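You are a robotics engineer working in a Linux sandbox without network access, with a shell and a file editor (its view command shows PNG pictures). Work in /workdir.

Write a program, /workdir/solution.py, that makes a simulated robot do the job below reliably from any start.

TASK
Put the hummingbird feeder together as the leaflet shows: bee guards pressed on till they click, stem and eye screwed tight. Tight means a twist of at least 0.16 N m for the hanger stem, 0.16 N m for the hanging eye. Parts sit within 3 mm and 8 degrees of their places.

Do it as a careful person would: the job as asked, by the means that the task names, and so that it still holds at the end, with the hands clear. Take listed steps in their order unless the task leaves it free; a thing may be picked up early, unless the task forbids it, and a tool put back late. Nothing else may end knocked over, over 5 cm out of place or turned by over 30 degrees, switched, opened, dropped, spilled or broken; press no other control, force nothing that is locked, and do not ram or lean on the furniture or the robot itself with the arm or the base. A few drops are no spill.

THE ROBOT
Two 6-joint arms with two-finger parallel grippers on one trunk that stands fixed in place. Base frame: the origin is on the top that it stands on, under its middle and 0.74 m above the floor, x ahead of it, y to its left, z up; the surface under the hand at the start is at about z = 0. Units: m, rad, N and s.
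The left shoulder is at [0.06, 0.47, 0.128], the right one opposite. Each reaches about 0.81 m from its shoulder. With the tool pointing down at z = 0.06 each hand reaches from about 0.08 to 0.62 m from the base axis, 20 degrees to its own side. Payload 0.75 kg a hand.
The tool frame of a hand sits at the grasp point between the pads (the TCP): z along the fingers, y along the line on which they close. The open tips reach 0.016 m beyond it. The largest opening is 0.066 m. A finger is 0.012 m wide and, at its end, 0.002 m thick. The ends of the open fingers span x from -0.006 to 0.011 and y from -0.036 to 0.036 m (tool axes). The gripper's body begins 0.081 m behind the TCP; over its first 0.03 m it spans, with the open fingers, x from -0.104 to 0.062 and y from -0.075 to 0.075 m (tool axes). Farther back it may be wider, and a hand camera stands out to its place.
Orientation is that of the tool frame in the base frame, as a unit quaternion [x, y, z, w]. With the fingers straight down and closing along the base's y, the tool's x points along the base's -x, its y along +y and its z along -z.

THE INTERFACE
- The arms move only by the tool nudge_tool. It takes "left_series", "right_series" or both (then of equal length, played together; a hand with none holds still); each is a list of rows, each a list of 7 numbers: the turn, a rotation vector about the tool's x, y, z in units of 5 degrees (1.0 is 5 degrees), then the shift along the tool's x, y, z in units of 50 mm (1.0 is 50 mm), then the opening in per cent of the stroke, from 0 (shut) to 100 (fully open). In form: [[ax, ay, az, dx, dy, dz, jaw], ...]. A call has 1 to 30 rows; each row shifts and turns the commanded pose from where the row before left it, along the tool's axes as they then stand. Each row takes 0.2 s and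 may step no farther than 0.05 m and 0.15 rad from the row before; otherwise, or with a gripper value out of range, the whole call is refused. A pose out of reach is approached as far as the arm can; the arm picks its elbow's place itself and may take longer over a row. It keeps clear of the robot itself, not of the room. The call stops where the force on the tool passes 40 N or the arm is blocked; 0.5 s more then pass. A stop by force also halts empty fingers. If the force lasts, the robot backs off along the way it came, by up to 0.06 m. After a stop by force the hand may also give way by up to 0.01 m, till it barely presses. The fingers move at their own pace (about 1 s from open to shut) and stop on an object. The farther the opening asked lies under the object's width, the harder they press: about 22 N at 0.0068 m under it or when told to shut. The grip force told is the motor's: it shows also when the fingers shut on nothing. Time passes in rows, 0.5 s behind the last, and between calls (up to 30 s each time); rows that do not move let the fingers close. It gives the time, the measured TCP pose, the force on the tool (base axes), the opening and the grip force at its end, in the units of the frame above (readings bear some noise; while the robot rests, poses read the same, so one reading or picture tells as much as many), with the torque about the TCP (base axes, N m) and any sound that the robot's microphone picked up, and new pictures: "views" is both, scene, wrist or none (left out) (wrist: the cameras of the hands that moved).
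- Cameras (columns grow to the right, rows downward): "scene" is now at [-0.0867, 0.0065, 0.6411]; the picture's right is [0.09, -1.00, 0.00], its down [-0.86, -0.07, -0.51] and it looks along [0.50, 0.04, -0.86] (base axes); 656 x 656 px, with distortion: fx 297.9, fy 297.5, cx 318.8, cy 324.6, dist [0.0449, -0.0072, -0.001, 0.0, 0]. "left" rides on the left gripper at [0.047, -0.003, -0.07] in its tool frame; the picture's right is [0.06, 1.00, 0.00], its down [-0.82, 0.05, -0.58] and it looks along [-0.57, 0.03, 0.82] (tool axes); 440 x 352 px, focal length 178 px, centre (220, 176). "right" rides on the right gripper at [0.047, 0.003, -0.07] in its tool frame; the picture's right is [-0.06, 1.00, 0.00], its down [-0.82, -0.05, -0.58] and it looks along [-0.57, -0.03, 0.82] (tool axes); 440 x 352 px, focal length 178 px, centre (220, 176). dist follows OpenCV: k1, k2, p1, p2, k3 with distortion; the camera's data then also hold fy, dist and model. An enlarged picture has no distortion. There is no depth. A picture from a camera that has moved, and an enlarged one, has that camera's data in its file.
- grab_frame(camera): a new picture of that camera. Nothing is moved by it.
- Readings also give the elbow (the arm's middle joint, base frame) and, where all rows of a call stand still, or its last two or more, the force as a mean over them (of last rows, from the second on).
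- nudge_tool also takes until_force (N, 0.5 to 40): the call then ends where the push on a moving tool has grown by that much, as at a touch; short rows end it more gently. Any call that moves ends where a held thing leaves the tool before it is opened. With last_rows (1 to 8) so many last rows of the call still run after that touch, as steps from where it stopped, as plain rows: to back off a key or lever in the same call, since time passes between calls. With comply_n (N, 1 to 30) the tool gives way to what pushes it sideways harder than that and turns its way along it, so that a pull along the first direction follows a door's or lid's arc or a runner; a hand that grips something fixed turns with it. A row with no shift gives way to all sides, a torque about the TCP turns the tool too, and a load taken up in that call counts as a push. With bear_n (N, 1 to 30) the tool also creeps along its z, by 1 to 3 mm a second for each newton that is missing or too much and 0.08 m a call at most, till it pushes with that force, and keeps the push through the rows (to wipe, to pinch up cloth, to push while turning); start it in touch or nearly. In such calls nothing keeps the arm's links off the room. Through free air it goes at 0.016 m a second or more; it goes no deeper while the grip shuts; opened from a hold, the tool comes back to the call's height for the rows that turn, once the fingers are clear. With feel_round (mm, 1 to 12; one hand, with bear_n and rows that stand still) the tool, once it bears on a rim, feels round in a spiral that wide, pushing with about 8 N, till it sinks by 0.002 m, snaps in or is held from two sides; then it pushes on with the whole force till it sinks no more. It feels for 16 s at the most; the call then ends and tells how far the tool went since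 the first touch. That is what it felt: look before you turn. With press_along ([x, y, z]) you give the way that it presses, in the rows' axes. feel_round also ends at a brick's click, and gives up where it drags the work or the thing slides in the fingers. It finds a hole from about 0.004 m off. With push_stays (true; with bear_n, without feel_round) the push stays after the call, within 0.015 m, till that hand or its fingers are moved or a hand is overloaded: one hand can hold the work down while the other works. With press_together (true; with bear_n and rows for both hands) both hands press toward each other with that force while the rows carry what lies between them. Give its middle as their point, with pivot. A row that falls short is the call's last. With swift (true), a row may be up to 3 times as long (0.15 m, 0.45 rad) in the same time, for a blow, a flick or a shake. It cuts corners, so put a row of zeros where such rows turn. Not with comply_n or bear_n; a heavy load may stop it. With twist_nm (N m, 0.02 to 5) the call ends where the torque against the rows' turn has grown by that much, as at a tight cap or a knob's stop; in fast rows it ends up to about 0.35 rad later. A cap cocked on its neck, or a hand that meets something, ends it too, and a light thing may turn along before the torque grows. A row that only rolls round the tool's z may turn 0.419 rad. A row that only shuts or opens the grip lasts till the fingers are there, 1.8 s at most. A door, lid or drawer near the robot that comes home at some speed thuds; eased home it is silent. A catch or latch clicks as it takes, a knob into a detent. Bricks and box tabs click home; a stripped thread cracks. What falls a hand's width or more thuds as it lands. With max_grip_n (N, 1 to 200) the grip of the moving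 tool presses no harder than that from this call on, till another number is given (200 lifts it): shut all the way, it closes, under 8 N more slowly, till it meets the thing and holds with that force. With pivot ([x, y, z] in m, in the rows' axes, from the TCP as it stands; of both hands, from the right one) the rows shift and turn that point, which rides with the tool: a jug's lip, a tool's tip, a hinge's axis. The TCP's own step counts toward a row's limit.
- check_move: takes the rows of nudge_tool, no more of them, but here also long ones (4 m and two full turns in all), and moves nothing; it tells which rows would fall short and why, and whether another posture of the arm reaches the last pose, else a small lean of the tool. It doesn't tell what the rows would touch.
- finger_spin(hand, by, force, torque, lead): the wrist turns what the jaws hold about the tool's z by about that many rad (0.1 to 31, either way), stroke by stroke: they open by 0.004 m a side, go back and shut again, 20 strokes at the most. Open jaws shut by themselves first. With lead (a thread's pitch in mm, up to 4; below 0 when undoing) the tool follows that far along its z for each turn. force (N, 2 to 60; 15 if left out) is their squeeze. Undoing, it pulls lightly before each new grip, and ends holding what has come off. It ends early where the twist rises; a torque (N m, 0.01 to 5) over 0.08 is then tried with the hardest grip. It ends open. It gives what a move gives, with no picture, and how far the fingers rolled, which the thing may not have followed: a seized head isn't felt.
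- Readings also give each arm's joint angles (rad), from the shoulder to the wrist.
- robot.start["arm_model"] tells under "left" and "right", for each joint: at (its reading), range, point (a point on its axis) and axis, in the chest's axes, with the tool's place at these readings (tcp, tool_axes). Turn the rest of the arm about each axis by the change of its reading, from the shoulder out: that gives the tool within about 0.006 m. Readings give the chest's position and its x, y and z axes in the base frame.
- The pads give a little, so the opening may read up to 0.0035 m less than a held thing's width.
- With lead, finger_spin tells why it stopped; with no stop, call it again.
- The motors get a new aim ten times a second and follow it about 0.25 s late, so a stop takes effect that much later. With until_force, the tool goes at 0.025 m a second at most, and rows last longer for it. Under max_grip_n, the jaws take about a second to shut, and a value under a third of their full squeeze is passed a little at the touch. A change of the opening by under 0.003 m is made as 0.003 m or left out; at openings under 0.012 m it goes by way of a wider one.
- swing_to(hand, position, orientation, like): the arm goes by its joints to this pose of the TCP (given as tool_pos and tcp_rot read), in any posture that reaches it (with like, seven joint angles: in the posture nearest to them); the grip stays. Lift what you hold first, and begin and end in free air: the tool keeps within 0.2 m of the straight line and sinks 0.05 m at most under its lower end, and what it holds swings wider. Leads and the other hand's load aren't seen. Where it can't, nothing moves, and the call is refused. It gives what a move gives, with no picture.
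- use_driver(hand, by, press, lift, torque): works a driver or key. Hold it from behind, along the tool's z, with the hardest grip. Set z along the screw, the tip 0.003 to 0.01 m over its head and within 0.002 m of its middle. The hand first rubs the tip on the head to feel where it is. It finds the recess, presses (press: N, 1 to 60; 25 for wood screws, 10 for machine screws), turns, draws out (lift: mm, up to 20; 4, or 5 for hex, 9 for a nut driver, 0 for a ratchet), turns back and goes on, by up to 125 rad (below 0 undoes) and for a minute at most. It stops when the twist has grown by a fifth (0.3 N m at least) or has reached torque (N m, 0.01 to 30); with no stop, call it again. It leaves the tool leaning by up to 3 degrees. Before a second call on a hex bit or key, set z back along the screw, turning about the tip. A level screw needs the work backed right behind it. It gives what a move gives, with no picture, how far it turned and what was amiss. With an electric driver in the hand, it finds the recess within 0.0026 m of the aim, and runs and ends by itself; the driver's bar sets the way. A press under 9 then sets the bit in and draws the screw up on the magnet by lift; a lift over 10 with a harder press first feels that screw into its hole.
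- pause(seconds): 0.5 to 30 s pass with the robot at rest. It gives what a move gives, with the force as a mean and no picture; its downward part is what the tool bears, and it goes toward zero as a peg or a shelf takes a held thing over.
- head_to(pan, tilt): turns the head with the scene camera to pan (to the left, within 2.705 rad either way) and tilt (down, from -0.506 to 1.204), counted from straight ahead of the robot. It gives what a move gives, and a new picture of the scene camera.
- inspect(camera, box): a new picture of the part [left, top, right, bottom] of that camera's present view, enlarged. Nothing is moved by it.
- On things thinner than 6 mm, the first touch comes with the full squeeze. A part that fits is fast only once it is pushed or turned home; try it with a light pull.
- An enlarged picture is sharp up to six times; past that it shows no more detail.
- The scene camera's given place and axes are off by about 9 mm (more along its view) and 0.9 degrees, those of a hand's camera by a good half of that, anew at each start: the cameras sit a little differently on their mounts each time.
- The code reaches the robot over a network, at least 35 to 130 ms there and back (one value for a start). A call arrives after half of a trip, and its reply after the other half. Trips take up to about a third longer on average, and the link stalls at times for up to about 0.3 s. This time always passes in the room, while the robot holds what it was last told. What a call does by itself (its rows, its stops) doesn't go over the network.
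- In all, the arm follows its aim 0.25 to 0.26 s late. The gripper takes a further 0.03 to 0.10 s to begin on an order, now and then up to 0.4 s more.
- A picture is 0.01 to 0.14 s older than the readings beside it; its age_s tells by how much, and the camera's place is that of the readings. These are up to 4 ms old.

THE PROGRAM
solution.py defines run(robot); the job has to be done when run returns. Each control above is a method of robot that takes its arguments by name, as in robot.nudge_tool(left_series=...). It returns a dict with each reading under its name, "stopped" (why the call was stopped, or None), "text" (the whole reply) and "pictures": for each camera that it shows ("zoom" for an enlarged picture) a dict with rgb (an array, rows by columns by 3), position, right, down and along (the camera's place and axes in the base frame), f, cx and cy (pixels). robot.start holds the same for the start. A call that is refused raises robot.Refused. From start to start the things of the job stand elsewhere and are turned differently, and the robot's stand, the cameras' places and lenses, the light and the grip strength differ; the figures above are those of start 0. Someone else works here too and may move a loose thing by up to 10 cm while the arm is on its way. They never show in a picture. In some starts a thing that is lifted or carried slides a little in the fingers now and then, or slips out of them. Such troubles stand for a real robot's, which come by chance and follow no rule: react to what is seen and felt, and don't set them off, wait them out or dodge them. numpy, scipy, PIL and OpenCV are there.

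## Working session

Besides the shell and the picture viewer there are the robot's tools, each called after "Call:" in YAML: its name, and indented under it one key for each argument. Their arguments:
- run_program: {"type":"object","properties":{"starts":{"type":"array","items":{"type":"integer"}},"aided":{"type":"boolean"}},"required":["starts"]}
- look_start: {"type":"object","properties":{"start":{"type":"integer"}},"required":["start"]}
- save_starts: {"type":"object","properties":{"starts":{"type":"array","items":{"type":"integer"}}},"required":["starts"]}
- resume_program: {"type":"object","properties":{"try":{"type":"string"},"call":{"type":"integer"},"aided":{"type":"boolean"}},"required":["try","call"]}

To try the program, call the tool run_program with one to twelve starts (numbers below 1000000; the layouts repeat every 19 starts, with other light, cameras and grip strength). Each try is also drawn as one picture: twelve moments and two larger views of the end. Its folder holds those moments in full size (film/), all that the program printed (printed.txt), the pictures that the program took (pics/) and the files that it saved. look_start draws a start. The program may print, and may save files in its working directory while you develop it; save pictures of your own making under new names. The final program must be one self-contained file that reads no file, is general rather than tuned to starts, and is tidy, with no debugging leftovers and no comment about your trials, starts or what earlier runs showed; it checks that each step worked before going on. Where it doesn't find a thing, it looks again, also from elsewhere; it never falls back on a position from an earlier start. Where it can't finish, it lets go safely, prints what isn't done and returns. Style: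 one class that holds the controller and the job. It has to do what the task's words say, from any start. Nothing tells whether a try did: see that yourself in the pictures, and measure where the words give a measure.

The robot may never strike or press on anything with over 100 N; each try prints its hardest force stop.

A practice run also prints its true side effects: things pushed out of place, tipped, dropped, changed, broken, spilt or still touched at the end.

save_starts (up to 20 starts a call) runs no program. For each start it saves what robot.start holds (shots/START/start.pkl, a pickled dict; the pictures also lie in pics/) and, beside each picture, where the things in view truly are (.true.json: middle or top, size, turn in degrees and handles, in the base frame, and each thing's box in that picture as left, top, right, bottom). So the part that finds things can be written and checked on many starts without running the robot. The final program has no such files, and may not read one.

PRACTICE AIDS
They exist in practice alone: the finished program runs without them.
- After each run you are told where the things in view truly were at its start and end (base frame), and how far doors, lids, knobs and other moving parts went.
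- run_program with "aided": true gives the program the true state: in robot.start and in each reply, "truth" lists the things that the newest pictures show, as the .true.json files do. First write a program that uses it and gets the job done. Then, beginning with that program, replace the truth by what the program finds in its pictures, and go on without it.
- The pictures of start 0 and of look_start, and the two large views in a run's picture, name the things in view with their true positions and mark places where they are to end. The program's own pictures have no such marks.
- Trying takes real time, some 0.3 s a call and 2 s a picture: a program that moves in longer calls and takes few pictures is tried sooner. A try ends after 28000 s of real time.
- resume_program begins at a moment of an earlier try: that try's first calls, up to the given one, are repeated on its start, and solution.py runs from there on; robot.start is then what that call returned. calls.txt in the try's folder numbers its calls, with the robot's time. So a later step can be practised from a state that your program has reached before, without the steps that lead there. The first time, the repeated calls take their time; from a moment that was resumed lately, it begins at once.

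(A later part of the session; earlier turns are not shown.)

```bash
cd /workdir && cp feeder.py solution.py && cp feeder.py scratch/feeder037.py && sed -n 520,1000p feeder.py
```

```text
    return heights


def leaflet_heights(view, T):
    """The leaflet, which leans back from a straight edge, and the wall behind it."""
    places = np.concatenate([MAP_PLACES, np.zeros_like(MAP_PLACES[..., :1])], -1)
    rgb = sample(view, project(view, carry(inverse(T), places)))
    hue = rgb / (rgb.sum(-1, keepdims=True) + 1) - 1 / 3
    x, y = MAP_PLACES[..., 0], MAP_PLACES[..., 1]
    table = np.median(hue[(x > 0.08) & (x < 0.4) & (abs(y) < 0.35)], 0)
    other = (hue @ table < 0.4 * table @ table) & (x > 0.3) & (abs(y) < 0.62)
    other = cv2.morphologyEx(other.astype(np.uint8), cv2.MORPH_OPEN, np.ones((9, 9), np.uint8))
    other[:, -1] = 1
    labels = cv2.connectedComponents(other)[1]
    front = x[0, (labels == labels[0, -1]).argmax(1)]
    lines = np.arange(0.3, 0.67, CELL)[:, None, None] + np.arange(-0.25, 0.25, 0.01)[:, None] * (y[:, 0] + 0.2)
    lines = lines.reshape(-1, len(front))
    line = lines[(abs(lines - front) < 4 * MM).sum(1).argmax()]  # what lies before it are parts
    edge = cv2.erode(np.maximum(front, line).astype(np.float32)[:, None], np.ones((13, 1), np.uint8))
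    return np.where(x > edge, np.minimum(0.02 + 4.5 * (x - edge), 0.3), 0).astype(np.float32)


# ---------------------------------------------------------------- the controller and the job

SLACK = np.r_[[0.25 * MM] * 3, [0.1 * DEG] * 3]  # what the model of an arm leaves unexplained
FIT_ERROR = np.r_[[0.08 * MM] * 3, [0.15 * DEG] * 3]  # what no fit of an outline gets below
WORK_PLACE = np.array([0.26, 0, 0])  # from here both arms reach all round the feeder
TOP_PLACE = np.array([0.225, 0, 0])  # and from here up to its top
WORK_ROOM = 0.13
SLIDE = np.r_[[0.7 * MM] * 3, [1.2 * DEG] * 3]  # how far a part may creep in the fingers
TILTS = (0, 12, -12, 24, -24, 36, -36, 46, -46, 50, -50)
STAND_UP_TILTS = (34, 38, 30)
SKEWS = (0, 11, -11, 22, -22)
ROLLS = np.linspace(-2.75, 2.75, 56)
SEATED_TWIST = 0.07
TIGHT_TWISTS = (0.23, 0.23, 0.23, 0.22, 0.21, 0.2, 0.19, 0.18)  # stroke by stroke, in case the fingers slip
PECKS = (3, 6, 12, 12)  # how often a part is lowered after each aiming
ENTERED = 2.3 * MM  # a part that has sunk so far is past the tip of its peg or rod
GRAZE = rise(4 * MM)  # fingertips that reach as low as the part that they hold may touch down with it
AGREEMENT = 0.66  # the least share of the outlines that a picture has to confirm
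TRIES = 11
COLOURS = ("red", "gold", "white")


def off_work_place(places):
    return np.minimum(apart(places, WORK_PLACE), apart(places, TOP_PLACE))


class Feeder:
    """Finds the parts, drives both arms and builds the feeder."""

    def __init__(self, robot):
        self.robot = robot
        self.P = np.zeros((0, 0))
        self.head = self.node(None, np.eye(4), np.zeros(6))
        self.scene = self.camera("scene", self.head, np.eye(4), 10 * MM, 0.9 * DEG)
        self.arms = [self.new_arm(side) for side in SHOULDERS]
        self.parts = [self.node(None, np.eye(4), np.zeros(6), kind=kind, shape=SHAPES[kind],
                                known=False, fitted=False, snug=False, secure=False, bearer=None, seat=None)
                      for kind, spec in KINDS.items() for _ in range(spec.count)]
        self.dish, self.cover, self.stem = self.parts[0], self.parts[1], self.parts[-3]
        self.first_doubt, self.fixed_heights = self.P.copy(), robot_heights()
        self.sounds, self.stopped = [], ""
        self.calibrated, self.setbacks, self.dice = False, 0, np.random.default_rng(0)

    # ------------------------------------------------------------ the filter

    def allot(self, sigma):
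        """Adds unknowns with these standard deviations to the filter."""
        size = len(self.P)
        self.P = np.pad(self.P, (0, len(sigma)))
        self.P[size:, size:] = np.diag(np.square(sigma))
        return slice(size, len(self.P))

    def node(self, parent, T, sigma, **more):
        """A frame whose pose on its parent is estimated."""
        return Record(parent=parent, T=T, columns=self.allot(sigma), side=None, **more)

    def camera(self, name, parent, T, off_place, off_axes):
        picture = self.robot.start["pictures"][name]
        lens = view_of(picture, None)
        return self.node(parent, T, [off_place] * 3 + [off_axes] * 3, name=name,
                         f=lens.f, centre=lens.centre, size=lens.size)

    def new_arm(self, side):
        read = self.read_tool(side, self.robot.start)
        q = backward(side, read)
        arm = Record(side=side, q=q, aim=q, bias=np.zeros(6), base=np.zeros(3),
                     opening=STROKE, width=self.robot.start[side + "_width"], parked=False,
                     angles=self.robot.start[side + "_joint angles"],
                     mount=inverse(read) @ camera_pose(self.robot.start["pictures"][side]),
                     columns=self.allot([0.012] * 3 + [0.05] * 3 + [0.012, 0.008, 0.006]))
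        arm.tool = self.node(arm, np.eye(4), SLACK)
        arm.camera = self.camera(side, arm.tool, arm.mount, 5 * MM, 0.5 * DEG)
        return arm

    def pose(self, node):
        if node is None:
            return np.eye(4)
        if node.side:
            return shift(node.base) @ forward(node.side, node.q + node.bias)
        return self.pose(node.parent) @ node.T

    def place(self, part):
        return carry(self.pose(part), part.shape.middle[None])[0]

    def sensitivity(self, node):
        """How each unknown moves a frame, as twists in the base frame."""
        if node is not None and not node.side:
            G = self.sensitivity(node.parent)
            G[:, node.columns] += adjoint(self.pose(node))
            return G
        G = np.zeros((6, len(self.P)))
        if node is not None:
            frames = links(node.side, node.q + node.bias)
            joints = [adjoint(shift(node.base) @ T)[:, 3 + axis] for T, axis in zip(frames, JOINT_AXES)]
            G[:, node.columns] = np.c_[np.transpose(joints), np.eye(6, 3)]
        return G

    def relation(self, node, other):
        """A frame's pose as seen from another, and how each unknown changes it."""
        T = self.pose(node)
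        return (inverse(self.pose(other)) @ T,
                adjoint(inverse(T)) @ (self.sensitivity(node) - self.sensitivity(other)))

    def absorb(self, J, H, pull, floor):
        """Takes in a measurement of the twist J x, unless it is too surprising."""
        soften = np.linalg.inv(np.eye(6) + H @ np.diag(floor ** 2))
        H, pull, cross = soften @ H, soften @ pull, self.P @ J.T
        blend = np.linalg.inv(np.eye(6) + H @ J @ cross)
        change = cross @ blend @ pull
        if (blend @ pull) @ (J @ change) > 36:
            return False
        self.P -= cross @ blend @ H @ cross.T
        self.P = (self.P + self.P.T) / 2 + np.diag((0.01 * change) ** 2)
        for arm in self.arms:
            arm.bias, arm.base = arm.bias + change[arm.columns][:6], arm.base + change[arm.columns][6:]
        for node in self.nodes():
            node.T = node.T @ step(change[node.columns])
        return True

    def nodes(self):
        return [self.scene] + [n for arm in self.arms for n in (arm.tool, arm.camera)] + self.parts

    def loosen(self, node, sigma):
        """Allows for a shift and turn of about this size, along the base axes."""
        self.P[node.columns, node.columns] += spread(self.pose(node), sigma)

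    def assume(self, part, parent, T, sigma):
        """Forgets what was known of a part and puts it at T on a parent."""
        part.parent, part.T, part.known = parent, T, True
        self.P[part.columns], self.P[:, part.columns] = 0, 0
        self.loosen(part, sigma)

    @staticmethod
    def forget(part):
        part.parent = None
        part.known = part.fitted = part.snug = part.secure = False

    def attach(self, part, parent):
        """From now on the part moves with this parent."""
        A = np.eye(len(self.P))
        part.T, A[part.columns] = self.relation(part, parent)
        part.parent, self.P = parent, A @ self.P @ A.T

    # ------------------------------------------------------------ looking

    def picture(self, camera, middle=None, extent=0.0):
        """A picture, or an enlarged one of this many pixels round a pixel."""
        if middle is None or extent > 0.9 * camera.size[1]:
            picture = self.robot.grab_frame(camera=camera.name)["pictures"][camera.name]
        else:
            half = camera.size / 2 * max(extent / camera.size[1], 1 / 6)
            middle = np.clip(middle, half, camera.size - half)
            box = [int(edge) for edge in np.r_[middle - half, middle + half]]
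            picture = self.robot.inspect(camera=camera.name, box=box)["pictures"]["zoom"]
        for arm in self.arms:
            if camera is arm.camera:
                arm.q = backward(arm.side, camera_pose(picture) @ inverse(arm.mount))
        return view_of(picture, camera)

    def close_up(self, camera, *parts, margin=12 * MM):
        """An enlarged picture that just holds these parts."""
        points = np.concatenate([carry(self.relation(part, camera)[0], part.shape.points) for part in parts])
        pixels = project(camera, points)
        low, high = pixels.min(0), pixels.max(0)
        extent = (high - low).max() + 2 * margin * camera.f / points[:, 2].mean()
        return self.picture(camera, (low + high) / 2, extent)

    def hidden(self, view, part):
        """The pixels in which the arms, higher parts or parts of its own colour may hide a part."""
        mask = blank(view)
        to_camera, level = inverse(self.pose(view.camera)), self.place(part)[2]
        for other in sorted(self.parts, key=lambda other: self.place(other)[2]):
            if other.known and other.columns != part.columns and other is not part.parent:
                hides = self.place(other)[2] > level or other.shape.colour == part.shape.colour
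                silhouette(view, other.shape, to_camera @ self.pose(other), mask, int(hides))
        for arm in self.arms:
            pieces = [np.concatenate(pair) for finger in fingers(arm.width) for pair in zip(finger, finger[1:])]
            if view.camera is self.scene:
                forearm = inverse(self.pose(arm.tool)) @ links(arm.side, arm.q)[2]
                pieces += GRIPPER_PIECES + [carry(forearm, FOREARM_BODY)]
            for piece in pieces:
                points = carry(to_camera @ self.pose(arm.tool), piece)
                if points[:, 2].min() > 5 * MM:
                    paint(mask, project(view, points))
        return grown(mask, int(2 + 0.5 * MM * view.f / self.relation(part, view.camera)[0][2, 3].clip(0.07)))

    def measure(self, view, part, window=None, variants=(np.eye(4),)):
        """Fits a part's outline near its expected place; None if the picture shows too little of that."""
        expected, J = self.relation(part, view.camera)
        middle = carry(expected, part.shape.middle[None])[0]
        if middle[2] < 0.03:
            return None
        hidden = self.hidden(view, part)
        if len(outline(view, part.shape, expected, hidden)[0]) < 14:
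            return None
        scale = view.f / middle[2]
        floor = FIT_ERROR + np.r_[[0.1 / scale] * 3, [0.1 / scale / part.shape.radius] * 3]
        doubt = J @ self.P @ J.T + np.diag(floor ** 2)
        if window is None:
            across = (expected[:3, :3] @ adjoint(shift(-part.shape.middle))[:3])
            across = np.c_[np.eye(2), -middle[:2] / middle[2]] @ across
            window = 3.2 * np.sqrt(np.linalg.eigvalsh(across @ doubt @ across.T)[-1])
        start = expected
        if window * scale > 2 + 0.5 * MM * scale or len(variants) > 1:
            start = match_silhouette(view, part.shape, expected @ np.array(variants), window * scale, hidden)[1]
        fit = fit_outline(view, part.shape, start, expected, doubt, hidden)
        fit.J, fit.floor = J, floor
        return fit

    def observe(self, view, part, *search):
        """Looks for a part where it is expected.  True: found, and the filter has learnt from it;
        False: it isn't there; None: the picture doesn't show enough of that place."""
        fit = self.measure(view, part, *search)
        return fit and bool(fit.share > 0.5 and self.absorb(fit.J, fit.H, fit.pull, fit.floor))

    def tint(self, view, part):
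        """How much of a part's place in a picture has its colour; None if little of it is in view."""
        T = self.relation(part, view.camera)[0]
        middle = project(view, carry(T, part.shape.middle[None])[0])
        whole = silhouette(view, part.shape, T, blank(view)) > 0
        visible = whole & (self.hidden(view, part) == 0)
        if ((middle > 0) & (middle < view.size)).all() and visible.sum() > max(0.15 * whole.sum(), 12):
            return colour_map(view, part.shape.colour)[visible].mean()
        return None

    def looks_seated(self, view, part):
        """Whether a picture shows a part on the feeder; None if it can't tell."""
        tint = self.tint(view, part)
        return None if tint is None else bool(tint > (0.2 if KINDS[part.kind].threaded else 0.4))  # brass mirrors

    def track_feeder(self, camera, slide, spin):
        """Finds the feeder after it may have shifted and turned by about this much.  Gives the picture."""
        self.loosen(self.cover, self.on_table(self.cover, self.pose(self.cover), slide, spin))
        turns = turn(Z, np.arange(-1, 1.01, 1 / 12) * min(3 * spin, 36 * DEG))
        view = self.close_up(camera, self.cover, margin=12 * MM + 3 * slide)
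        require(self.observe(view, self.cover, 3 * slide, turns), "the feeder isn't where it was seen")
        return view

    def in_sight(self, camera, poses, places):
        """Which places a hand camera at these poses shows clear of the open fingers."""
        points = carry(inverse(poses), places)
        u, v = np.moveaxis(project(camera, points) / camera.size, -1, 0)
        return ((points[..., 2] > 0.06) & (points[..., 2] < 0.35) & (abs(u - 0.5) < 0.45) & (v > 0.06)
                & ((v < 0.38) | (abs(u - 0.5) < 0.11) & (v < 0.8)))

    def bulk(self, part):
        return SHAPES["bowl"] if part is self.dish else SHAPES[part.kind]

    def loose_parts(self):
        return [part for part in self.parts if part.known and part.parent is None]

    def belief(self):
        return self.P.copy(), [(arm.bias, arm.base) for arm in self.arms], [node.T for node in self.nodes()]

    def believe(self, belief):
        self.P = belief[0].copy()
        for arm, errors in zip(self.arms, belief[1]):
            arm.bias, arm.base = errors
        for node, T in zip(self.nodes(), belief[2]):
            node.T = T

    def look_around(self, arm):
        """Corrects the arm's model by the parts that its camera shows.  As the first fit guides the others,
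        several parts take the lead in turn, the loneliest first.  False if the picture agrees with no outcome."""
        parts = self.loose_parts()
        places = np.array([self.place(part) for part in parts])
        seen = self.in_sight(arm.camera, self.pose(arm.camera), places)

        def loneliness(k):
            return min([apart(places[k], places[j]) for j, other in enumerate(parts)
                        if j != k and other.shape.colour == parts[k].shape.colour] + [1])

        order = [parts[k] for k in sorted(np.flatnonzero(seen), key=loneliness, reverse=True)]
        view, before = self.picture(arm.camera), self.belief()
        trials = [(AGREEMENT, before)]
        for first in range(min(4, len(order))):
            self.believe(before)
            for part in order[first:] + order[:first]:
                self.observe(view, part)
            fits = filter(None, (self.measure(view, part, 0) for part in order))
            trials.append((np.mean([fit.share * (fit.surprise < 36) for fit in fits] or [0]), self.belief()))
            if trials[-1][0] > 0.87:
                break
        best = max(trials, key=lambda trial: trial[0])[1]
        self.believe(best)
        return best is not before or not order

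    def calibrate(self, arm):
        """Shows the hand camera a few groups of parts, each time with another turn of the wrist."""
        self.take_turn(arm)
        chart = self.chart()
        spots = MAP_PLACES[::16, ::16].reshape(-1, 2)
        spots = spots[(abs(apart(spots, SHOULDERS[arm.side]) - 0.38) < 0.12) & (spots[:, 0] > 0.15)]
        bearings, misfits = heading(spots - SHOULDERS[arm.side][:2]), 0
        for yaw, tilt in ((0, 0), (70, -20), (140, 0), (-60, 20), (-130, -15)):
            poses = (shift(np.c_[spots, np.full(len(spots), 0.14)]) @ turn(Z, bearings + yaw * DEG)
                     @ DOWN @ turn(Y, tilt * DEG))
            parts = self.loose_parts()
            seen = self.in_sight(arm.camera, poses @ arm.camera.T, np.array([self.place(p) for p in parts]))
            cost = 3 * apart(spots, self.pose(arm.tool)[:3, 3]) - 2 * np.sqrt(seen.sum(1)) + self.whim(len(spots))
            best = self.cheapest(arm, poses, cost, STROKE, chart, roomy=True)
            if best is not None:
                self.travel(arm, poses[best], chart)
                misfits += not self.look_around(arm)
        require(misfits < 2, f"the {arm.side} camera doesn't agree with the arm's model")

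    def get_bearings(self):
        """Starts from the given places of arms and cameras, finds the parts and calibrates both arms on them."""
        self.P, self.scene.T = self.first_doubt.copy(), np.eye(4)
        for arm in self.arms:
            arm.bias, arm.base, arm.camera.T = np.zeros(6), np.zeros(3), arm.mount
        for part in self.loose_parts():
            part.known = part.fitted
        self.survey()
        for arm in self.arms[::-1]:
            self.calibrate(arm)
        self.calibrated = True

    # ------------------------------------------------------------ finding the parts

    def turn_head(self, pan, tilt):
        picture = self.robot.head_to(pan=pan, tilt=tilt)["pictures"]["scene"]
        self.head.T = camera_pose(picture)
        return view_of(picture, self.scene)

    def ground(self, view, pixel):
        """The place on the table, or on the cover, of a low thing that is seen at this pixel."""
        T, deck = self.pose(view.camera), self.pose(self.cover)[2, 3] + DECK * MM
        place = cast(view, T, pixel, deck + 0.01)
        if not (self.cover.known and apart(place, self.place(self.cover)) < 0.08):
            place = cast(view, T, pixel, 0.01)
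        return place - [0, 0, 0.01]

    def strange_blobs(self, view, colour):
        """The blobs of a colour over the free table that no known part accounts for."""
        T, explained = self.pose(view.camera), blank(view)
        for part in self.parts:
            shape = SHAPES["bowl" if colour == "white" and part is self.dish else part.kind]
            if part.known and (shape.colour in (colour, "warm") or part is self.cover and colour == "white"):
                silhouette(view, shape, inverse(T) @ self.pose(part), explained, int(shape.colour in (colour, "warm")))
        scale = view.f / T[2, 3]
        mask = (colour_map(view, colour) > 0.5) & (grown(explained, int(1 + 2 * MM * scale)) == 0)
        _, _, stats, middles = cv2.connectedComponentsWithStats(grown(mask.astype(np.uint8), int(1.5 * MM * scale)))
        for (left, top, wide, high, area), middle in zip(stats[1:], middles[1:]):
            place = self.ground(view, middle)
            if (area > 15 * (MM * scale) ** 2 and look_up(self.fixed_heights, place) == 0
                    and -0.07 < place[0] < 0.8 and abs(place[1]) < 0.65):
                whole = min(left, top) > 0 and (np.array([left + wide, top + high]) < view.size).all()
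                yield middle, max(wide, high) * (inverse(T) @ np.r_[place, 1])[2] / view.f, whole

    def best_rest(self, view, kind, place, tilt, hidden):
        """The best silhouette score of a part that rests near a place at this lean, and its pose."""
        T, shape = self.pose(view.camera), SHAPES[kind]
        yaws = np.arange(0, 360 if tilt % 180 else KINDS[kind].period or 1, 4 if kind == "cover" else 12)
        spins = range(0, 72, 12) if (kind, tilt) == ("flower", 90) else [90]
        poses = np.concatenate([resting(kind, place, yaws, tilt, spin) for spin in spins])
        window = (4 * MM + min(0.5 * shape.radius, 0.02)) * view.f / np.linalg.norm(T[:3, 3] - place)
        score, seen = match_silhouette(view, shape, inverse(T) @ poses, window, hidden)
        best = poses[np.abs(poses - T @ seen)[:, :3, :3].sum((1, 2)).argmin()]
        return score, shift(cast(view, T, project(view, seen[:3, 3]), best[2, 3]) - best[:3, 3]) @ best

    def identify(self, view, colour, middle, extent):
        """Takes a blob for the missing part whose silhouette fits it best, in doubt for an upright one."""
        place, choices = self.ground(view, middle), []
        for kind, spec in KINDS.items():
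            if SHAPES[kind].colour.replace("warm", "red") == colour and 0.7 < extent / SHAPES[kind].radius < 3.6:
                for tilt in spec.grips:
                    score, pose = self.best_rest(view, kind, place, tilt, blank(view))
                    choices.append((score + 0.08 * (tilt == 0), score, kind, pose))
        if choices:
            _, score, kind, pose = max(choices, key=lambda choice: choice[0])
            part = next((p for p in self.missing() if p.kind == kind), None)
            if part and score > 0.5:
                self.assume(part, None, pose, self.on_table(part, pose, 0.1, 10 * DEG))
                part.known = bool(self.observe(view, part, 0))
            if part is self.cover and (self.setbacks > 1 or not part.known):
                self.find_fallen_cover(view, place)

    def find_fallen_cover(self, view, place):
        """Finds the cover also where it lies on something, raised or leaning."""
        rests = [self.best_rest(view, "cover", place + [0, 0, 0 if tilt else 0.012], tilt, blank(view))
                 for tilt in (0, 7, 11, 15, 20, 26)]
        pose = max(rests, key=lambda rest: rest[0])[1]
        self.assume(self.cover, None, pose, [0.1, 0.1, 0.015, 5 * DEG, 5 * DEG, 30 * DEG])
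        self.cover.known = bool(self.observe(view, self.cover, 3 * MM, turn(Z, np.arange(-12, 12) * 3 * DEG)))

    def recognise(self, view, part):
        """Makes sure from nearby that a loose part rests as it was seen; else learns how it does."""
        def trial(window, bonus):
            fit = self.measure(view, part, window)
            return fit.share - 0.01 * fit.surprise + bonus if fit else 0, part.T, self.P.copy(), window

        seen, hidden, trials = part.T, self.hidden(view, part), [trial(None, 0.1)]
        floor = carry(seen, part.shape.points)[:, 2].min() if posture(part.kind, seen) else seen[2, 3]
        place = np.r_[self.place(part)[:2], floor]
        for tilt in KINDS[part.kind].grips if trials[0][0] < 0.95 else ():
            pose = self.best_rest(view, part.kind, place, tilt, hidden)[1]
            self.assume(part, None, pose, self.on_table(part, pose, 0.1, 10 * DEG))
            trials.append(trial(0, 0))
        _, part.T, self.P, window = max(trials, key=lambda result: result[0])
        part.known = bool(self.observe(view, part, window))
        require(part.known and np.linalg.norm(gap(seen, part.T)[3:]) < 0.25, f"the {part.kind} isn't as it was seen")

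    def on_table(self, part, T, slide, twist):
        """The errors of a part that rests on the table."""
        if lies(part.kind, T):
            return [slide, slide, 0.5 * MM, 1.5 * DEG, 1.5 * DEG, twist]
        return [slide, slide, 0.1 * MM, 0, 0, twist if KINDS[part.kind].period else 0]

    def missing(self):
        return [part for part in self.parts if not part.known]

    def search(self, view):
        """Looks closely at each strange blob of a picture, as long as parts are missing."""
        for colour in COLOURS:
            done = []
            while any(part.shape.colour.replace("warm", "red") == colour for part in self.missing()):
                todo = [middle for middle, _, _ in self.strange_blobs(view, colour)
                        if all(apart(middle, other) > 20 for other in done)]
                if not todo:
                    break
                done.append(todo[0])
                near = self.picture(view.camera, todo[0], 165)
                for shade in COLOURS:
                    for middle, extent, whole in self.strange_blobs(near, shade):
                        if whole:
                            self.identify(near, shade, middle, extent)

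    def take_stock(self):
        """Finds the feeder anew and sees which parts are on it."""
        self.track_feeder(self.scene, 35 * MM, 30 * DEG)
        view, found = self.close_up(self.scene, self.cover, margin=0.04), self.cover.T

        def agreement(fifths):
            self.cover.T = found @ turn(Z, fifths * 72 * DEG)
            return sum(bool(self.looks_seated(view, part)) for part in self.parts[2:] if part.fitted)

        agreement(max(range(5), key=agreement))
        for part in self.parts[2:]:
            if part.fitted and (part.kind == "flower" or not part.secure) and self.looks_seated(view, part) is False:
                self.forget(part)
        for part in self.missing():
            part.bearer, seats = self.free_seats(part.kind, [0])
            for part.seat in seats if part.kind == self.next_kind() else ():
                self.assume(part, part.bearer, part.seat, np.zeros(6))
                if self.looks_seated(view, part):
                    self.count_as_seated(part)
                    break
                self.forget(part)

    def survey(self):
        """Looks over the table, with the arms out of the way, until all parts are known.
        Where the scene camera doesn't show them all, the hand cameras search too."""
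        for arm in self.arms:
            self.park(arm)
        for pan, tilt in ((0, 1.05), (0.35, 0.9), (-0.35, 0.9)):
            view = self.turn_head(pan, tilt)
            if not pan and not self.cover.known:
                self.fixed_heights = np.maximum(robot_heights(), leaflet_heights(view, self.pose(self.scene)))
```

Call:
run_program:
  starts: [200,201,202,203,204,205,206,207,208,209,210,211]

```text
start 200: the program ran to its end; ended at 804 s after 522 calls; force stops 0; side effects: none; picture: runs/037_start200/film.png
truly, at the start (base frame, m): feeder dish middle [0.232, 0.085, 0.032], turned 83.0 degrees; feeder cover middle [0.366, 0.328, 0.014], turned -4.0 degrees; feeder flower middle [0.319, -0.137, 0.008], turned -25.0 degrees; feeder flower middle [0.218, -0.351, 0.008], turned 50.0 degrees; feeder flower middle [0.085, -0.225, 0.008], turned 177.0 degrees; feeder flower middle [0.155, 0.21, 0.008], turned -2.0 degrees; feeder flower middle [0.295, -0.35, 0.008], turned 91.0 degrees; ant moat middle [0.091, -0.134, 0.012], turned -50.0 degrees; bee guard middle [0.284, -0.078, 0.008], turned -136.0 degrees; bee guard middle [0.29, -0.245, 0.008], turned -106.0 degrees; bee guard middle [0.441, 0.071, 0.008], turned -159.0 degrees; bee guard middle [0.166, -0.214, 0.008], turned -27.0 degrees; bee guard middle [0.253, -0.235, 0.008], turned -137.0 degrees; hanger stem middle [0.409, -0.036, 0.01], turned -19.0 degrees; hanging eye middle [0.187, -0.091, 0.008], turned 170.0 degrees; hummingbird feeder leaflet middle [0.559, -0.297, 0.133], turned -91.0 degrees
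truly, at the end (base frame, m): feeder cover middle [0.212, 0.002, 0.044], turned -104.0 degrees; feeder flower middle [0.208, 0.06, 0.041], turned -176.0 degrees; feeder flower middle [0.182, -0.047, 0.041], turned 39.0 degrees; feeder flower middle [0.25, -0.042, 0.041], turned -103.0 degrees; feeder flower middle [0.266, 0.024, 0.041], turned -104.0 degrees; feeder flower middle [0.156, 0.016, 0.041], turned 39.0 degrees; ant moat middle [0.213, 0.003, 0.118], turned 60.0 degrees; bee guard middle [0.156, 0.017, 0.057], turned -153.0 degrees; bee guard middle [0.209, 0.06, 0.057], turned 121.0 degrees; bee guard middle [0.249, -0.042, 0.057], turned -76.0 degrees; bee guard middle [0.266, 0.024, 0.057], turned 98.0 degrees; bee guard middle [0.181, -0.047, 0.057], turned -132.0 degrees; hanger stem middle [0.213, 0.002, 0.096], turned 123.0 degrees; hanging eye middle [0.213, 0.002, 0.155], turned 170.0 degrees; hummingbird feeder leaflet middle [0.559, -0.297, 0.133], turned -91.0 degrees
The feeder is put together.

start 201: the program ran to its end; ended at 797 s after 533 calls; force stops 0; side effects: none; picture: runs/037_start201/film.png
truly, at the start (base frame, m): feeder dish middle [0.33, -0.1, 0.032], turned -90.0 degrees; feeder cover middle [0.143, 0.242, 0.014], turned -51.0 degrees; feeder flower middle [0.177, -0.163, 0.008], turned 6.0 degrees; feeder flower middle [0.37, -0.404, 0.008], turned -59.0 degrees; feeder flower middle [0.411, -0.264, 0.008], turned -29.0 degrees; feeder flower middle [0.441, -0.046, 0.008], turned 1.0 degrees; feeder flower middle [0.188, 0.044, 0.008], turned 40.0 degrees; ant moat middle [0.24, -0.232, 0.012], turned -26.0 degrees; bee guard middle [0.343, -0.225, 0.008], turned 130.0 degrees; bee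 guard middle [0.204, -0.404, 0.008], turned -85.0 degrees; bee guard middle [0.159, -0.309, 0.008], turned -132.0 degrees; bee guard middle [0.387, -0.211, 0.008], turned 170.0 degrees; bee guard middle [0.219, -0.079, 0.008], turned -153.0 degrees; hanger stem middle [0.518, 0.039, 0.01], turned -1.0 degrees; hanging eye middle [0.518, -0.118, 0.008], turned 136.0 degrees; hummingbird feeder leaflet middle [0.622, -0.46, 0.133], turned -97.0 degrees
truly, at the end (base frame, m): feeder cover middle [0.226, 0.008, 0.044], turned -52.0 degrees; feeder flower middle [0.179, 0.04, 0.041], turned -123.0 degrees; feeder flower middle [0.181, -0.028, 0.041], turned -52.0 degrees; feeder flower middle [0.246, -0.046, 0.041], turned -52.0 degrees; feeder flower middle [0.285, 0.01, 0.041], turned -125.0 degrees; feeder flower middle [0.243, 0.063, 0.041], turned -54.0 degrees; ant moat middle [0.228, 0.007, 0.118], turned -93.0 degrees; bee guard middle [0.18, -0.028, 0.057], turned 135.0 degrees; bee guard middle [0.243, 0.064, 0.057], turned 135.0 degrees; bee guard middle [0.246, -0.047, 0.057], turned -87.0 degrees; bee guard middle [0.178, 0.041, 0.057], turned 149.0 degrees; bee guard middle [0.284, 0.01, 0.057], turned 71.0 degrees; hanger stem middle [0.227, 0.008, 0.096], turned 81.0 degrees; hanging eye middle [0.227, 0.008, 0.155], turned 169.0 degrees; hummingbird feeder leaflet middle [0.622, -0.46, 0.133], turned -97.0 degrees
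The feeder is put together.

start 202: the program ran to its end; ended at 764 s after 507 calls; force stops 0; side effects: none; picture: runs/037_start202/film.png
truly, at the start (base frame, m): feeder dish middle [0.372, 0.002, 0.032], turned -87.0 degrees; feeder cover middle [0.392, 0.373, 0.014], turned 134.0 degrees; feeder flower middle [0.186, -0.172, 0.008], turned 58.0 degrees; feeder flower middle [0.343, -0.305, 0.008], turned -41.0 degrees; feeder flower middle [0.167, -0.347, 0.008], turned 135.0 degrees; feeder flower middle [0.554, 0.107, 0.008], turned 37.0 degrees; feeder flower middle [0.416, -0.405, 0.008], turned 171.0 degrees; ant moat middle [0.362, 0.176, 0.012], turned 17.0 degrees; bee guard middle [0.342, -0.484, 0.008], turned 166.0 degrees; bee guard middle [0.262, -0.12, 0.008], turned 22.0 degrees; bee guard middle [0.295, 0.126, 0.008], turned -169.0 degrees; bee guard middle [0.363, -0.216, 0.008], turned -50.0 degrees; bee guard middle [0.418, -0.33, 0.008], turned 18.0 degrees; hanger stem middle [0.406, -0.135, 0.01], turned 35.0 degrees; hanging eye middle [0.449, -0.248, 0.008], turned -120.0 degrees; hummingbird feeder leaflet middle [0.651, -0.261, 0.133], turned -96.0 degrees
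truly, at the end (base frame, m): feeder cover middle [0.205, 0.013, 0.044], turned -77.0 degrees; feeder flower middle [0.149, -0.001, 0.041], turned 14.0 degrees; feeder flower middle [0.175, 0.062, 0.041], turned -147.0 degrees; feeder flower middle [0.243, 0.057, 0.041], turned -73.0 degrees; feeder flower middle [0.259, -0.009, 0.041], turned 69.0 degrees; feeder flower middle [0.201, -0.045, 0.041], turned 130.0 degrees; ant moat middle [0.206, 0.014, 0.118], turned -19.0 degrees; bee guard middle [0.149, -0.001, 0.057], turned 171.0 degrees; bee guard middle [0.175, 0.062, 0.057], turned -117.0 degrees; bee guard middle [0.243, 0.057, 0.057], turned 138.0 degrees; bee guard middle [0.201, -0.045, 0.057], turned -30.0 degrees; bee guard middle [0.259, -0.01, 0.057], turned 67.0 degrees; hanger stem middle [0.205, 0.014, 0.096], turned -67.0 degrees; hanging eye middle [0.205, 0.014, 0.155], turned 121.0 degrees
Setback: the other hand can't hold the feeder
The feeder is put together.

start 203: the program ran to its end; ended at 869 s after 556 calls; force stops 0; side effects: none; picture: runs/037_start203/film.png
truly, at the start (base frame, m): feeder dish middle [0.35, 0.053, 0.032], turned -151.0 degrees; feeder cover middle [0.281, 0.466, 0.014], turned 62.0 degrees; feeder flower middle [0.493, -0.275, 0.008], turned 168.0 degrees; feeder flower middle [0.177, -0.054, 0.008], turned -175.0 degrees; feeder flower middle [0.42, -0.119, 0.008], turned -12.0 degrees; feeder flower middle [0.537, 0.217, 0.008], turned -157.0 degrees; feeder flower middle [0.231, -0.111, 0.008], turned -109.0 degrees; ant moat middle [0.184, 0.116, 0.012], turned -92.0 degrees; bee guard middle [0.241, -0.193, 0.008], turned -155.0 degrees; bee guard middle [0.21, 0.02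, 0.008], turned 17.0 degrees; bee guard middle [0.138, -0.111, 0.008], turned 179.0 degrees; bee guard middle [0.525, 0.002, 0.008], turned -42.0 degrees; bee guard middle [0.429, -0.176, 0.008], turned -3.0 degrees; hanger stem middle [0.585, 0.076, 0.01], turned -100.0 degrees; hanging eye middle [0.326, 0.223, 0.008], turned -160.0 degrees; hummingbird feeder leaflet middle [0.659, -0.186, 0.133], turned -91.0 degrees
truly, at the end (base frame, m): feeder dish middle [0.255, -0.01, 0.032], turned 44.0 degrees; feeder cover middle [0.256, -0.01, 0.044], turned -43.0 degrees; feeder flower middle [0.216, -0.053, 0.041], turned 100.0 degrees; feeder flower middle [0.283, -0.062, 0.041], turned 174.0 degrees; feeder flower middle [0.203, 0.015, 0.041], turned -117.0 degrees; feeder flower middle [0.312, 0.0, 0.041], turned -46.0 degrees; feeder flower middle [0.263, 0.047, 0.041], turned 173.0 degrees; ant moat middle [0.255, -0.01, 0.118], turned -87.0 degrees; bee guard middle [0.263, 0.047, 0.057], turned 33.0 degrees; bee guard middle [0.313, 0.0, 0.057], turned -137.0 degrees; bee guard middle [0.216, -0.052, 0.057], turned -133.0 degrees; bee guard middle [0.283, -0.061, 0.057], turned -61.0 degrees; bee guard middle [0.203, 0.015, 0.057], turned -166.0 degrees; hanger stem middle [0.255, -0.01, 0.096], turned 2.0 degrees; hanging eye middle [0.255, -0.01, 0.155], turned -179.0 degrees
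Setback: the cover isn't as it was seen
The feeder is put together.

start 204: the program ran to its end; ended at 808 s after 557 calls; force stops 0; side effects: none; picture: runs/037_start204/film.png
truly, at the start (base frame, m): feeder dish middle [0.311, 0.086, 0.032], turned -90.0 degrees; feeder cover middle [0.292, 0.44, 0.014], turned -149.0 degrees; feeder flower middle [0.381, -0.131, 0.008], turned 9.0 degrees; feeder flower middle [0.26, -0.085, 0.008], turned -118.0 degrees; feeder flower middle [0.014, -0.118, 0.008], turned -87.0 degrees; feeder flower middle [0.193, 0.173, 0.008], turned 83.0 degrees; feeder flower middle [0.375, -0.218, 0.008], turned -93.0 degrees; ant moat middle [0.158, 0.082, 0.012], turned -20.0 degrees; bee guard middle [0.503, -0.099, 0.008], turned -128.0 degrees; bee guard middle [0.147, -0.099, 0.008], turned 28.0 degrees; bee guard middle [0.21, -0.169, 0.008], turned 148.0 degrees; bee guard middle [0.405, -0.064, 0.008], turned 8.0 degrees; bee guard middle [0.254, -0.267, 0.008], turned -144.0 degrees; hanger stem middle [0.122, 0.239, 0.01], turned 143.0 degrees; hanging eye middle [0.436, 0.027, 0.008], turned -62.0 degrees; hummingbird feeder leaflet middle [0.645, -0.169, 0.133], turned -89.0 degrees
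truly, at the end (base frame, m): feeder cover middle [0.241, -0.01, 0.044], turned -8.0 degrees; feeder flower middle [0.214, 0.041, 0.041], turned -82.0 degrees; feeder flower middle [0.184, -0.02, 0.041], turned 136.0 degrees; feeder flower middle [0.233, -0.067, 0.041], turned 136.0 degrees; feeder flower middle [0.293, -0.036, 0.041], turned -153.0 degrees; feeder flower middle [0.281, 0.031, 0.041], turned 134.0 degrees; ant moat middle [0.24, -0.011, 0.118], turned -148.0 degrees; bee guard middle [0.293, -0.036, 0.057], turned -143.0 degrees; bee guard middle [0.233, -0.067, 0.057], turned 107.0 degrees; bee guard middle [0.214, 0.041, 0.057], turned -41.0 degrees; bee guard middle [0.184, -0.02, 0.057], turned -168.0 degrees; bee guard middle [0.281, 0.032, 0.057], turned 30.0 degrees; hanger stem middle [0.241, -0.011, 0.096], turned 5.0 degrees; hanging eye middle [0.241, -0.011, 0.155], turned -177.0 degrees
The feeder is put together.

start 205: the program ran to its end; ended at 826 s after 550 calls; force stops 0; side effects: none; picture: runs/037_start205/film.png
truly, at the start (base frame, m): feeder dish middle [0.258, 0.178, 0.032], turned 167.0 degrees; feeder cover middle [0.285, 0.453, 0.014], turned -23.0 degrees; feeder flower middle [0.217, -0.038, 0.008], turned 59.0 degrees; feeder flower middle [0.33, -0.155, 0.008], turned -92.0 degrees; feeder flower middle [0.328, 0.002, 0.008], turned 127.0 degrees; feeder flower middle [0.395, -0.183, 0.008], turned -35.0 degrees; feeder flower middle [0.327, -0.267, 0.008], turned 66.0 degrees; ant moat middle [0.102, -0.065, 0.012], turned -126.0 degrees; bee guard middle [0.392, -0.086, 0.008], turned -113.0 degrees; bee guard middle [0.257, -0.231, 0.008], turned -173.0 degrees; bee guard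 middle [0.427, 0.141, 0.008], turned 149.0 degrees; bee guard middle [0.391, -0.287, 0.008], turned -1.0 degrees; bee guard middle [0.352, -0.056, 0.008], turned -51.0 degrees; hanger stem middle [0.122, 0.236, 0.01], turned 170.0 degrees; hanging eye middle [0.49, 0.147, 0.008], turned 164.0 degrees; hummingbird feeder leaflet middle [0.614, -0.224, 0.133], turned -87.0 degrees
truly, at the end (base frame, m): feeder cover middle [0.242, 0.004, 0.044], turned -99.0 degrees; feeder flower middle [0.294, 0.03, 0.041], turned -97.0 degrees; feeder flower middle [0.233, 0.061, 0.041], turned 118.0 degrees; feeder flower middle [0.283, -0.037, 0.041], turned -26.0 degrees; feeder flower middle [0.216, -0.048, 0.041], turned -27.0 degrees; feeder flower middle [0.185, 0.013, 0.041], turned 45.0 degrees; ant moat middle [0.244, 0.004, 0.118], turned -127.0 degrees; bee guard middle [0.185, 0.013, 0.057], turned 139.0 degrees; bee guard middle [0.294, 0.03, 0.057], turned 0.0 degrees; bee guard middle [0.283, -0.037, 0.057], turned -118.0 degrees; bee guard middle [0.233, 0.061, 0.057], turned -156.0 degrees; bee guard middle [0.216, -0.048, 0.057], turned 71.0 degrees; hanger stem middle [0.243, 0.004, 0.096], turned 54.0 degrees; hanging eye middle [0.243, 0.004, 0.155], turned -140.0 degrees; hummingbird feeder leaflet middle [0.614, -0.224, 0.133], turned -87.0 degrees
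The feeder is put together.

start 206: the program ran to its end; ended at 813 s after 525 calls; force stops 0; side effects: none; picture: runs/037_start206/film.png
truly, at the start (base frame, m): feeder dish middle [0.298, 0.162, 0.032], turned -159.0 degrees; feeder cover middle [0.307, 0.436, 0.014], turned 60.0 degrees; feeder flower middle [0.283, -0.06, 0.008], turned -134.0 degrees; feeder flower middle [0.113, -0.255, 0.008], turned 141.0 degrees; feeder flower middle [0.422, -0.287, 0.008], turned 23.0 degrees; feeder flower middle [0.302, -0.142, 0.008], turned 45.0 degrees; feeder flower middle [0.5, -0.066, 0.008], turned -35.0 degrees; ant moat middle [0.111, 0.095, 0.012], turned -51.0 degrees; bee guard middle [0.421, -0.019, 0.008], turned -6.0 degrees; bee guard middle [0.133, -0.187, 0.008], turned -11.0 degrees; bee guard middle [0.48, 0.118, 0.008], turned 59.0 degrees; bee guard middle [0.364, -0.193, 0.008], turned -89.0 degrees; bee guard middle [0.076, -0.101, 0.008], turned 49.0 degrees; hanger stem middle [0.376, -0.009, 0.01], turned -79.0 degrees; hanging eye middle [0.18, -0.119, 0.008], turned 150.0 degrees; hummingbird feeder leaflet middle [0.654, -0.133, 0.133], turned -92.0 degrees
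truly, at the end (base frame, m): feeder cover middle [0.22, -0.002, 0.044], turned 29.0 degrees; feeder flower middle [0.227, 0.056, 0.041], turned 173.0 degrees; feeder flower middle [0.248, -0.052, 0.041], turned 174.0 degrees; feeder flower middle [0.181, -0.044, 0.041], turned -44.0 degrees; feeder flower middle [0.168, 0.023, 0.041], turned -41.0 degrees; feeder flower middle [0.277, 0.01, 0.041], turned -43.0 degrees; ant moat middle [0.22, -0.003, 0.118], turned -98.0 degrees; bee guard middle [0.227, 0.056, 0.057], turned 1.0 degrees; bee guard middle [0.167, 0.023, 0.057], turned -109.0 degrees; bee guard middle [0.277, 0.009, 0.057], turned -172.0 degrees; bee guard middle [0.18, -0.044, 0.057], turned -178.0 degrees; bee guard middle [0.248, -0.052, 0.057], turned 151.0 degrees; hanger stem middle [0.219, -0.002, 0.096], turned 83.0 degrees; hanging eye middle [0.219, -0.002, 0.155], turned 173.0 degrees
The feeder is put together.

start 207: the program ran to its end; ended at 863 s after 614 calls; force stops 0; side effects: none; picture: runs/037_start207/film.png
truly, at the start (base frame, m): feeder dish middle [0.21, 0.048, 0.032], turned -79.0 degrees; feeder cover middle [0.282, 0.372, 0.014], turned 2.0 degrees; feeder flower middle [0.355, 0.037, 0.008], turned 13.0 degrees; feeder flower middle [0.456, -0.24, 0.008], turned 179.0 degrees; feeder flower middle [0.139, -0.128, 0.008], turned 105.0 degrees; feeder flower middle [0.413, -0.102, 0.008], turned 152.0 degrees; feeder flower middle [0.34, -0.316, 0.008], turned -6.0 degrees; ant moat middle [0.44, 0.213, 0.012], turned -165.0 degrees; bee guard middle [0.303, -0.105, 0.008], turned -53.0 degrees; bee guard middle [0.464, 0.025, 0.008], turned 163.0 degrees; bee guard middle [0.404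, -0.211, 0.008], turned -27.0 degrees; bee guard middle [0.483, -0.365, 0.008], turned 117.0 degrees; bee guard middle [0.376, -0.029, 0.008], turned 58.0 degrees; hanger stem middle [0.403, 0.116, 0.01], turned 25.0 degrees; hanging eye middle [0.559, 0.139, 0.008], turned -166.0 degrees; hummingbird feeder leaflet middle [0.709, -0.199, 0.133], turned -89.0 degrees
truly, at the end (base frame, m): feeder cover middle [0.231, -0.009, 0.044], turned -35.0 degrees; feeder flower middle [0.23, 0.049, 0.041], turned -36.0 degrees; feeder flower middle [0.266, -0.055, 0.041], turned -178.0 degrees; feeder flower middle [0.286, 0.009, 0.041], turned -180.0 degrees; feeder flower middle [0.198, -0.057, 0.041], turned -179.0 degrees; feeder flower middle [0.176, 0.008, 0.041], turned -34.0 degrees; ant moat middle [0.23, -0.008, 0.118], turned 80.0 degrees; bee guard middle [0.175, 0.008, 0.057], turned -134.0 degrees; bee guard middle [0.286, 0.01, 0.057], turned -86.0 degrees; bee guard middle [0.198, -0.057, 0.057], turned -65.0 degrees; bee guard middle [0.266, -0.056, 0.057], turned 154.0 degrees; bee guard middle [0.23, 0.049, 0.057], turned 27.0 degrees; hanger stem middle [0.231, -0.009, 0.096], turned 77.0 degrees; hanging eye middle [0.231, -0.009, 0.155], turned 31.0 degrees
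The feeder is put together.

start 208: the program ran to its end; ended at 791 s after 522 calls; force stops 0; side effects: none; picture: runs/037_start208/film.png
truly, at the start (base frame, m): feeder dish middle [0.242, 0.106, 0.032], turned -176.0 degrees; feeder cover middle [0.41, 0.404, 0.014], turned 31.0 degrees; feeder flower middle [0.329, -0.121, 0.008], turned -5.0 degrees; feeder flower middle [0.242, -0.091, 0.008], turned -105.0 degrees; feeder flower middle [0.292, -0.285, 0.008], turned -56.0 degrees; feeder flower middle [0.376, 0.103, 0.008], turned 99.0 degrees; feeder flower middle [0.455, 0.062, 0.008], turned 104.0 degrees; ant moat middle [0.493, 0.161, 0.012], turned 40.0 degrees; bee guard middle [0.086, -0.002, 0.008], turned 14.0 degrees; bee guard middle [0.333, -0.059, 0.008], turned 163.0 degrees; bee guard middle [0.46, -0.207, 0.008], turned -94.0 degrees; bee guard middle [0.228, -0.263, 0.008], turned 65.0 degrees; bee guard middle [0.417, -0.017, 0.008], turned 62.0 degrees; hanger stem middle [0.484, -0.046, 0.01], turned -137.0 degrees; hanging eye middle [0.383, -0.222, 0.008], turned -65.0 degrees; hummingbird feeder leaflet middle [0.684, -0.204, 0.133], turned -94.0 degrees
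truly, at the end (base frame, m): feeder cover middle [0.22, 0.004, 0.044], turned 0.0 degrees; feeder flower middle [0.276, -0.013, 0.041], turned 0.0 degrees; feeder flower middle [0.221, -0.054, 0.041], turned -72.0 degrees; feeder flower middle [0.166, -0.015, 0.041], turned -72.0 degrees; feeder flower middle [0.186, 0.05, 0.041], turned -1.0 degrees; feeder flower middle [0.254, 0.051, 0.041], turned -72.0 degrees; ant moat middle [0.22, 0.004, 0.118], turned -56.0 degrees; bee guard middle [0.186, 0.051, 0.057], turned -87.0 degrees; bee guard middle [0.221, -0.054, 0.057], turned 116.0 degrees; bee guard middle [0.165, -0.014, 0.057], turned 174.0 degrees; bee guard middle [0.254, 0.051, 0.057], turned -95.0 degrees; bee guard middle [0.275, -0.014, 0.057], turned 10.0 degrees; hanger stem middle [0.22, 0.005, 0.096], turned 51.0 degrees; hanging eye middle [0.22, 0.005, 0.155], turned 8.0 degrees
The feeder is put together.

start 209: the program ran to its end; ended at 814 s after 540 calls; force stops 0; side effects: none; picture: runs/037_start209/film.png
truly, at the start (base frame, m): feeder dish middle [0.252, 0.021, 0.032], turned -129.0 degrees; feeder cover middle [0.306, 0.296, 0.014], turned -171.0 degrees; feeder flower middle [0.46, -0.256, 0.008], turned 16.0 degrees; feeder flower middle [0.5, -0.053, 0.008], turned -91.0 degrees; feeder flower middle [0.062, -0.091, 0.008], turned -105.0 degrees; feeder flower middle [0.368, -0.228, 0.008], turned 55.0 degrees; feeder flower middle [0.434, 0.032, 0.008], turned -47.0 degrees; ant moat middle [0.579, 0.007, 0.012], turned -152.0 degrees; bee guard middle [0.411, -0.177, 0.008], turned -137.0 degrees; bee guard middle [0.477, 0.13, 0.008], turned -136.0 degrees; bee guard middle [0.431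, 0.144, 0.008], turned 34.0 degrees; bee guard middle [0.282, -0.19, 0.008], turned -135.0 degrees; bee guard middle [0.424, -0.094, 0.008], turned 68.0 degrees; hanger stem middle [0.604, 0.112, 0.01], turned 145.0 degrees; hanging eye middle [0.37, -0.347, 0.008], turned 109.0 degrees; hummingbird feeder leaflet middle [0.652, -0.274, 0.133], turned -89.0 degrees
truly, at the end (base frame, m): feeder cover middle [0.222, -0.011, 0.044], turned 54.0 degrees; feeder flower middle [0.205, -0.065, 0.041], turned 54.0 degrees; feeder flower middle [0.269, -0.044, 0.041], turned -163.0 degrees; feeder flower middle [0.269, 0.023, 0.041], turned 126.0 degrees; feeder flower middle [0.165, -0.01, 0.041], turned 54.0 degrees; feeder flower middle [0.204, 0.044, 0.041], turned 126.0 degrees; ant moat middle [0.221, -0.011, 0.118], turned -153.0 degrees; bee guard middle [0.164, -0.01, 0.057], turned -29.0 degrees; bee guard middle [0.269, -0.045, 0.057], turned 91.0 degrees; bee guard middle [0.269, 0.023, 0.057], turned -151.0 degrees; bee guard middle [0.204, -0.066, 0.057], turned -115.0 degrees; bee guard middle [0.204, 0.045, 0.057], turned 131.0 degrees; hanger stem middle [0.221, -0.01, 0.096], turned 146.0 degrees; hanging eye middle [0.221, -0.01, 0.155], turned 145.0 degrees; hummingbird feeder leaflet middle [0.652, -0.274, 0.133], turned -89.0 degrees
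The feeder is put together.

start 210: the program ran to its end; ended at 787 s after 550 calls; force stops 0; side effects: none; picture: runs/037_start210/film.png
truly, at the start (base frame, m): feeder dish middle [0.484, 0.037, 0.032], turned -90.0 degrees; feeder cover middle [0.356, 0.422, 0.014], turned 1.0 degrees; feeder flower middle [0.282, -0.17, 0.008], turned -166.0 degrees; feeder flower middle [0.427, -0.309, 0.008], turned 108.0 degrees; feeder flower middle [0.283, 0.084, 0.008], turned -64.0 degrees; feeder flower middle [0.251, -0.324, 0.008], turned 144.0 degrees; feeder flower middle [0.491, -0.223, 0.008], turned -78.0 degrees; ant moat middle [0.338, -0.096, 0.012], turned 157.0 degrees; bee guard middle [0.406, -0.129, 0.008], turned -11.0 degrees; bee guard middle [0.268, -0.231, 0.008], turned 26.0 degrees; bee guard middle [0.23, 0.112, 0.008], turned -17.0 degrees; bee guard middle [0.478, -0.173, 0.008], turned -83.0 degrees; bee guard middle [0.343, -0.257, 0.008], turned -151.0 degrees; hanger stem middle [0.318, 0.213, 0.01], turned -101.0 degrees; hanging eye middle [0.324, -0.001, 0.008], turned 37.0 degrees; hummingbird feeder leaflet middle [0.704, -0.09, 0.133], turned -91.0 degrees
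truly, at the end (base frame, m): feeder cover middle [0.223, 0.007, 0.044], turned -57.0 degrees; feeder flower middle [0.175, -0.025, 0.041], turned 158.0 degrees; feeder flower middle [0.281, 0.004, 0.041], turned 176.0 degrees; feeder flower middle [0.244, 0.061, 0.041], turned 160.0 degrees; feeder flower middle [0.179, 0.044, 0.041], turned 87.0 degrees; feeder flower middle [0.239, -0.049, 0.041], turned -58.0 degrees; ant moat middle [0.224, 0.007, 0.118], turned 104.0 degrees; bee guard middle [0.238, -0.049, 0.057], turned -32.0 degrees; bee guard middle [0.244, 0.061, 0.057], turned -132.0 degrees; bee guard middle [0.281, 0.003, 0.057], turned -158.0 degrees; bee guard middle [0.175, -0.025, 0.057], turned 155.0 degrees; bee guard middle [0.179, 0.044, 0.057], turned 78.0 degrees; hanger stem middle [0.224, 0.007, 0.096], turned 141.0 degrees; hanging eye middle [0.224, 0.007, 0.155], turned 85.0 degrees
Setback: the eye isn't as it was seen
The feeder is put together.

start 211: the program ran to its end; ended at 855 s after 567 calls; force stops 0; side effects: none; picture: runs/037_start211/film.png
truly, at the start (base frame, m): feeder dish middle [0.38, 0.05, 0.032], turned -90.0 degrees; feeder cover middle [0.456, 0.381, 0.014], turned 174.0 degrees; feeder flower middle [0.527, 0.001, 0.008], turned 49.0 degrees; feeder flower middle [0.265, 0.067, 0.008], turned 79.0 degrees; feeder flower middle [0.182, -0.126, 0.008], turned -103.0 degrees; feeder flower middle [0.301, -0.432, 0.008], turned 22.0 degrees; feeder flower middle [0.238, -0.179, 0.008], turned 8.0 degrees; ant moat middle [0.349, 0.219, 0.012], turned 85.0 degrees; bee guard middle [0.247, -0.022, 0.008], turned -25.0 degrees; bee guard middle [0.418, 0.212, 0.008], turned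 -112.0 degrees; bee guard middle [0.231, -0.091, 0.008], turned -145.0 degrees; bee guard middle [0.44, -0.248, 0.008], turned 132.0 degrees; bee guard middle [0.357, -0.117, 0.008], turned 96.0 degrees; hanger stem middle [0.519, 0.08, 0.01], turned 169.0 degrees; hanging eye middle [0.614, 0.152, 0.008], turned -79.0 degrees; hummingbird feeder leaflet middle [0.622, -0.33, 0.133], turned -91.0 degrees
truly, at the end (base frame, m): feeder cover middle [0.237, 0.002, 0.044], turned 123.0 degrees; feeder flower middle [0.283, -0.035, 0.041], turned -21.0 degrees; feeder flower middle [0.286, 0.033, 0.041], turned -20.0 degrees; feeder flower middle [0.222, 0.057, 0.041], turned 124.0 degrees; feeder flower middle [0.18, 0.004, 0.041], turned -20.0 degrees; feeder flower middle [0.217, -0.053, 0.041], turned -21.0 degrees; ant moat middle [0.238, 0.001, 0.118], turned 82.0 degrees; bee guard middle [0.286, 0.033, 0.057], turned -84.0 degrees; bee guard middle [0.283, -0.035, 0.057], turned 122.0 degrees; bee guard middle [0.179, 0.005, 0.057], turned -13.0 degrees; bee guard middle [0.222, 0.058, 0.057], turned -48.0 degrees; bee guard middle [0.217, -0.052, 0.057], turned 101.0 degrees; hanger stem middle [0.237, 0.002, 0.096], turned 168.0 degrees; hanging eye middle [0.237, 0.002, 0.155], turned -161.0 degrees; hummingbird feeder leaflet middle [0.622, -0.33, 0.133], turned -91.0 degrees
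Setback: the guard has slipped out of the fingers
The feeder is put together.
```

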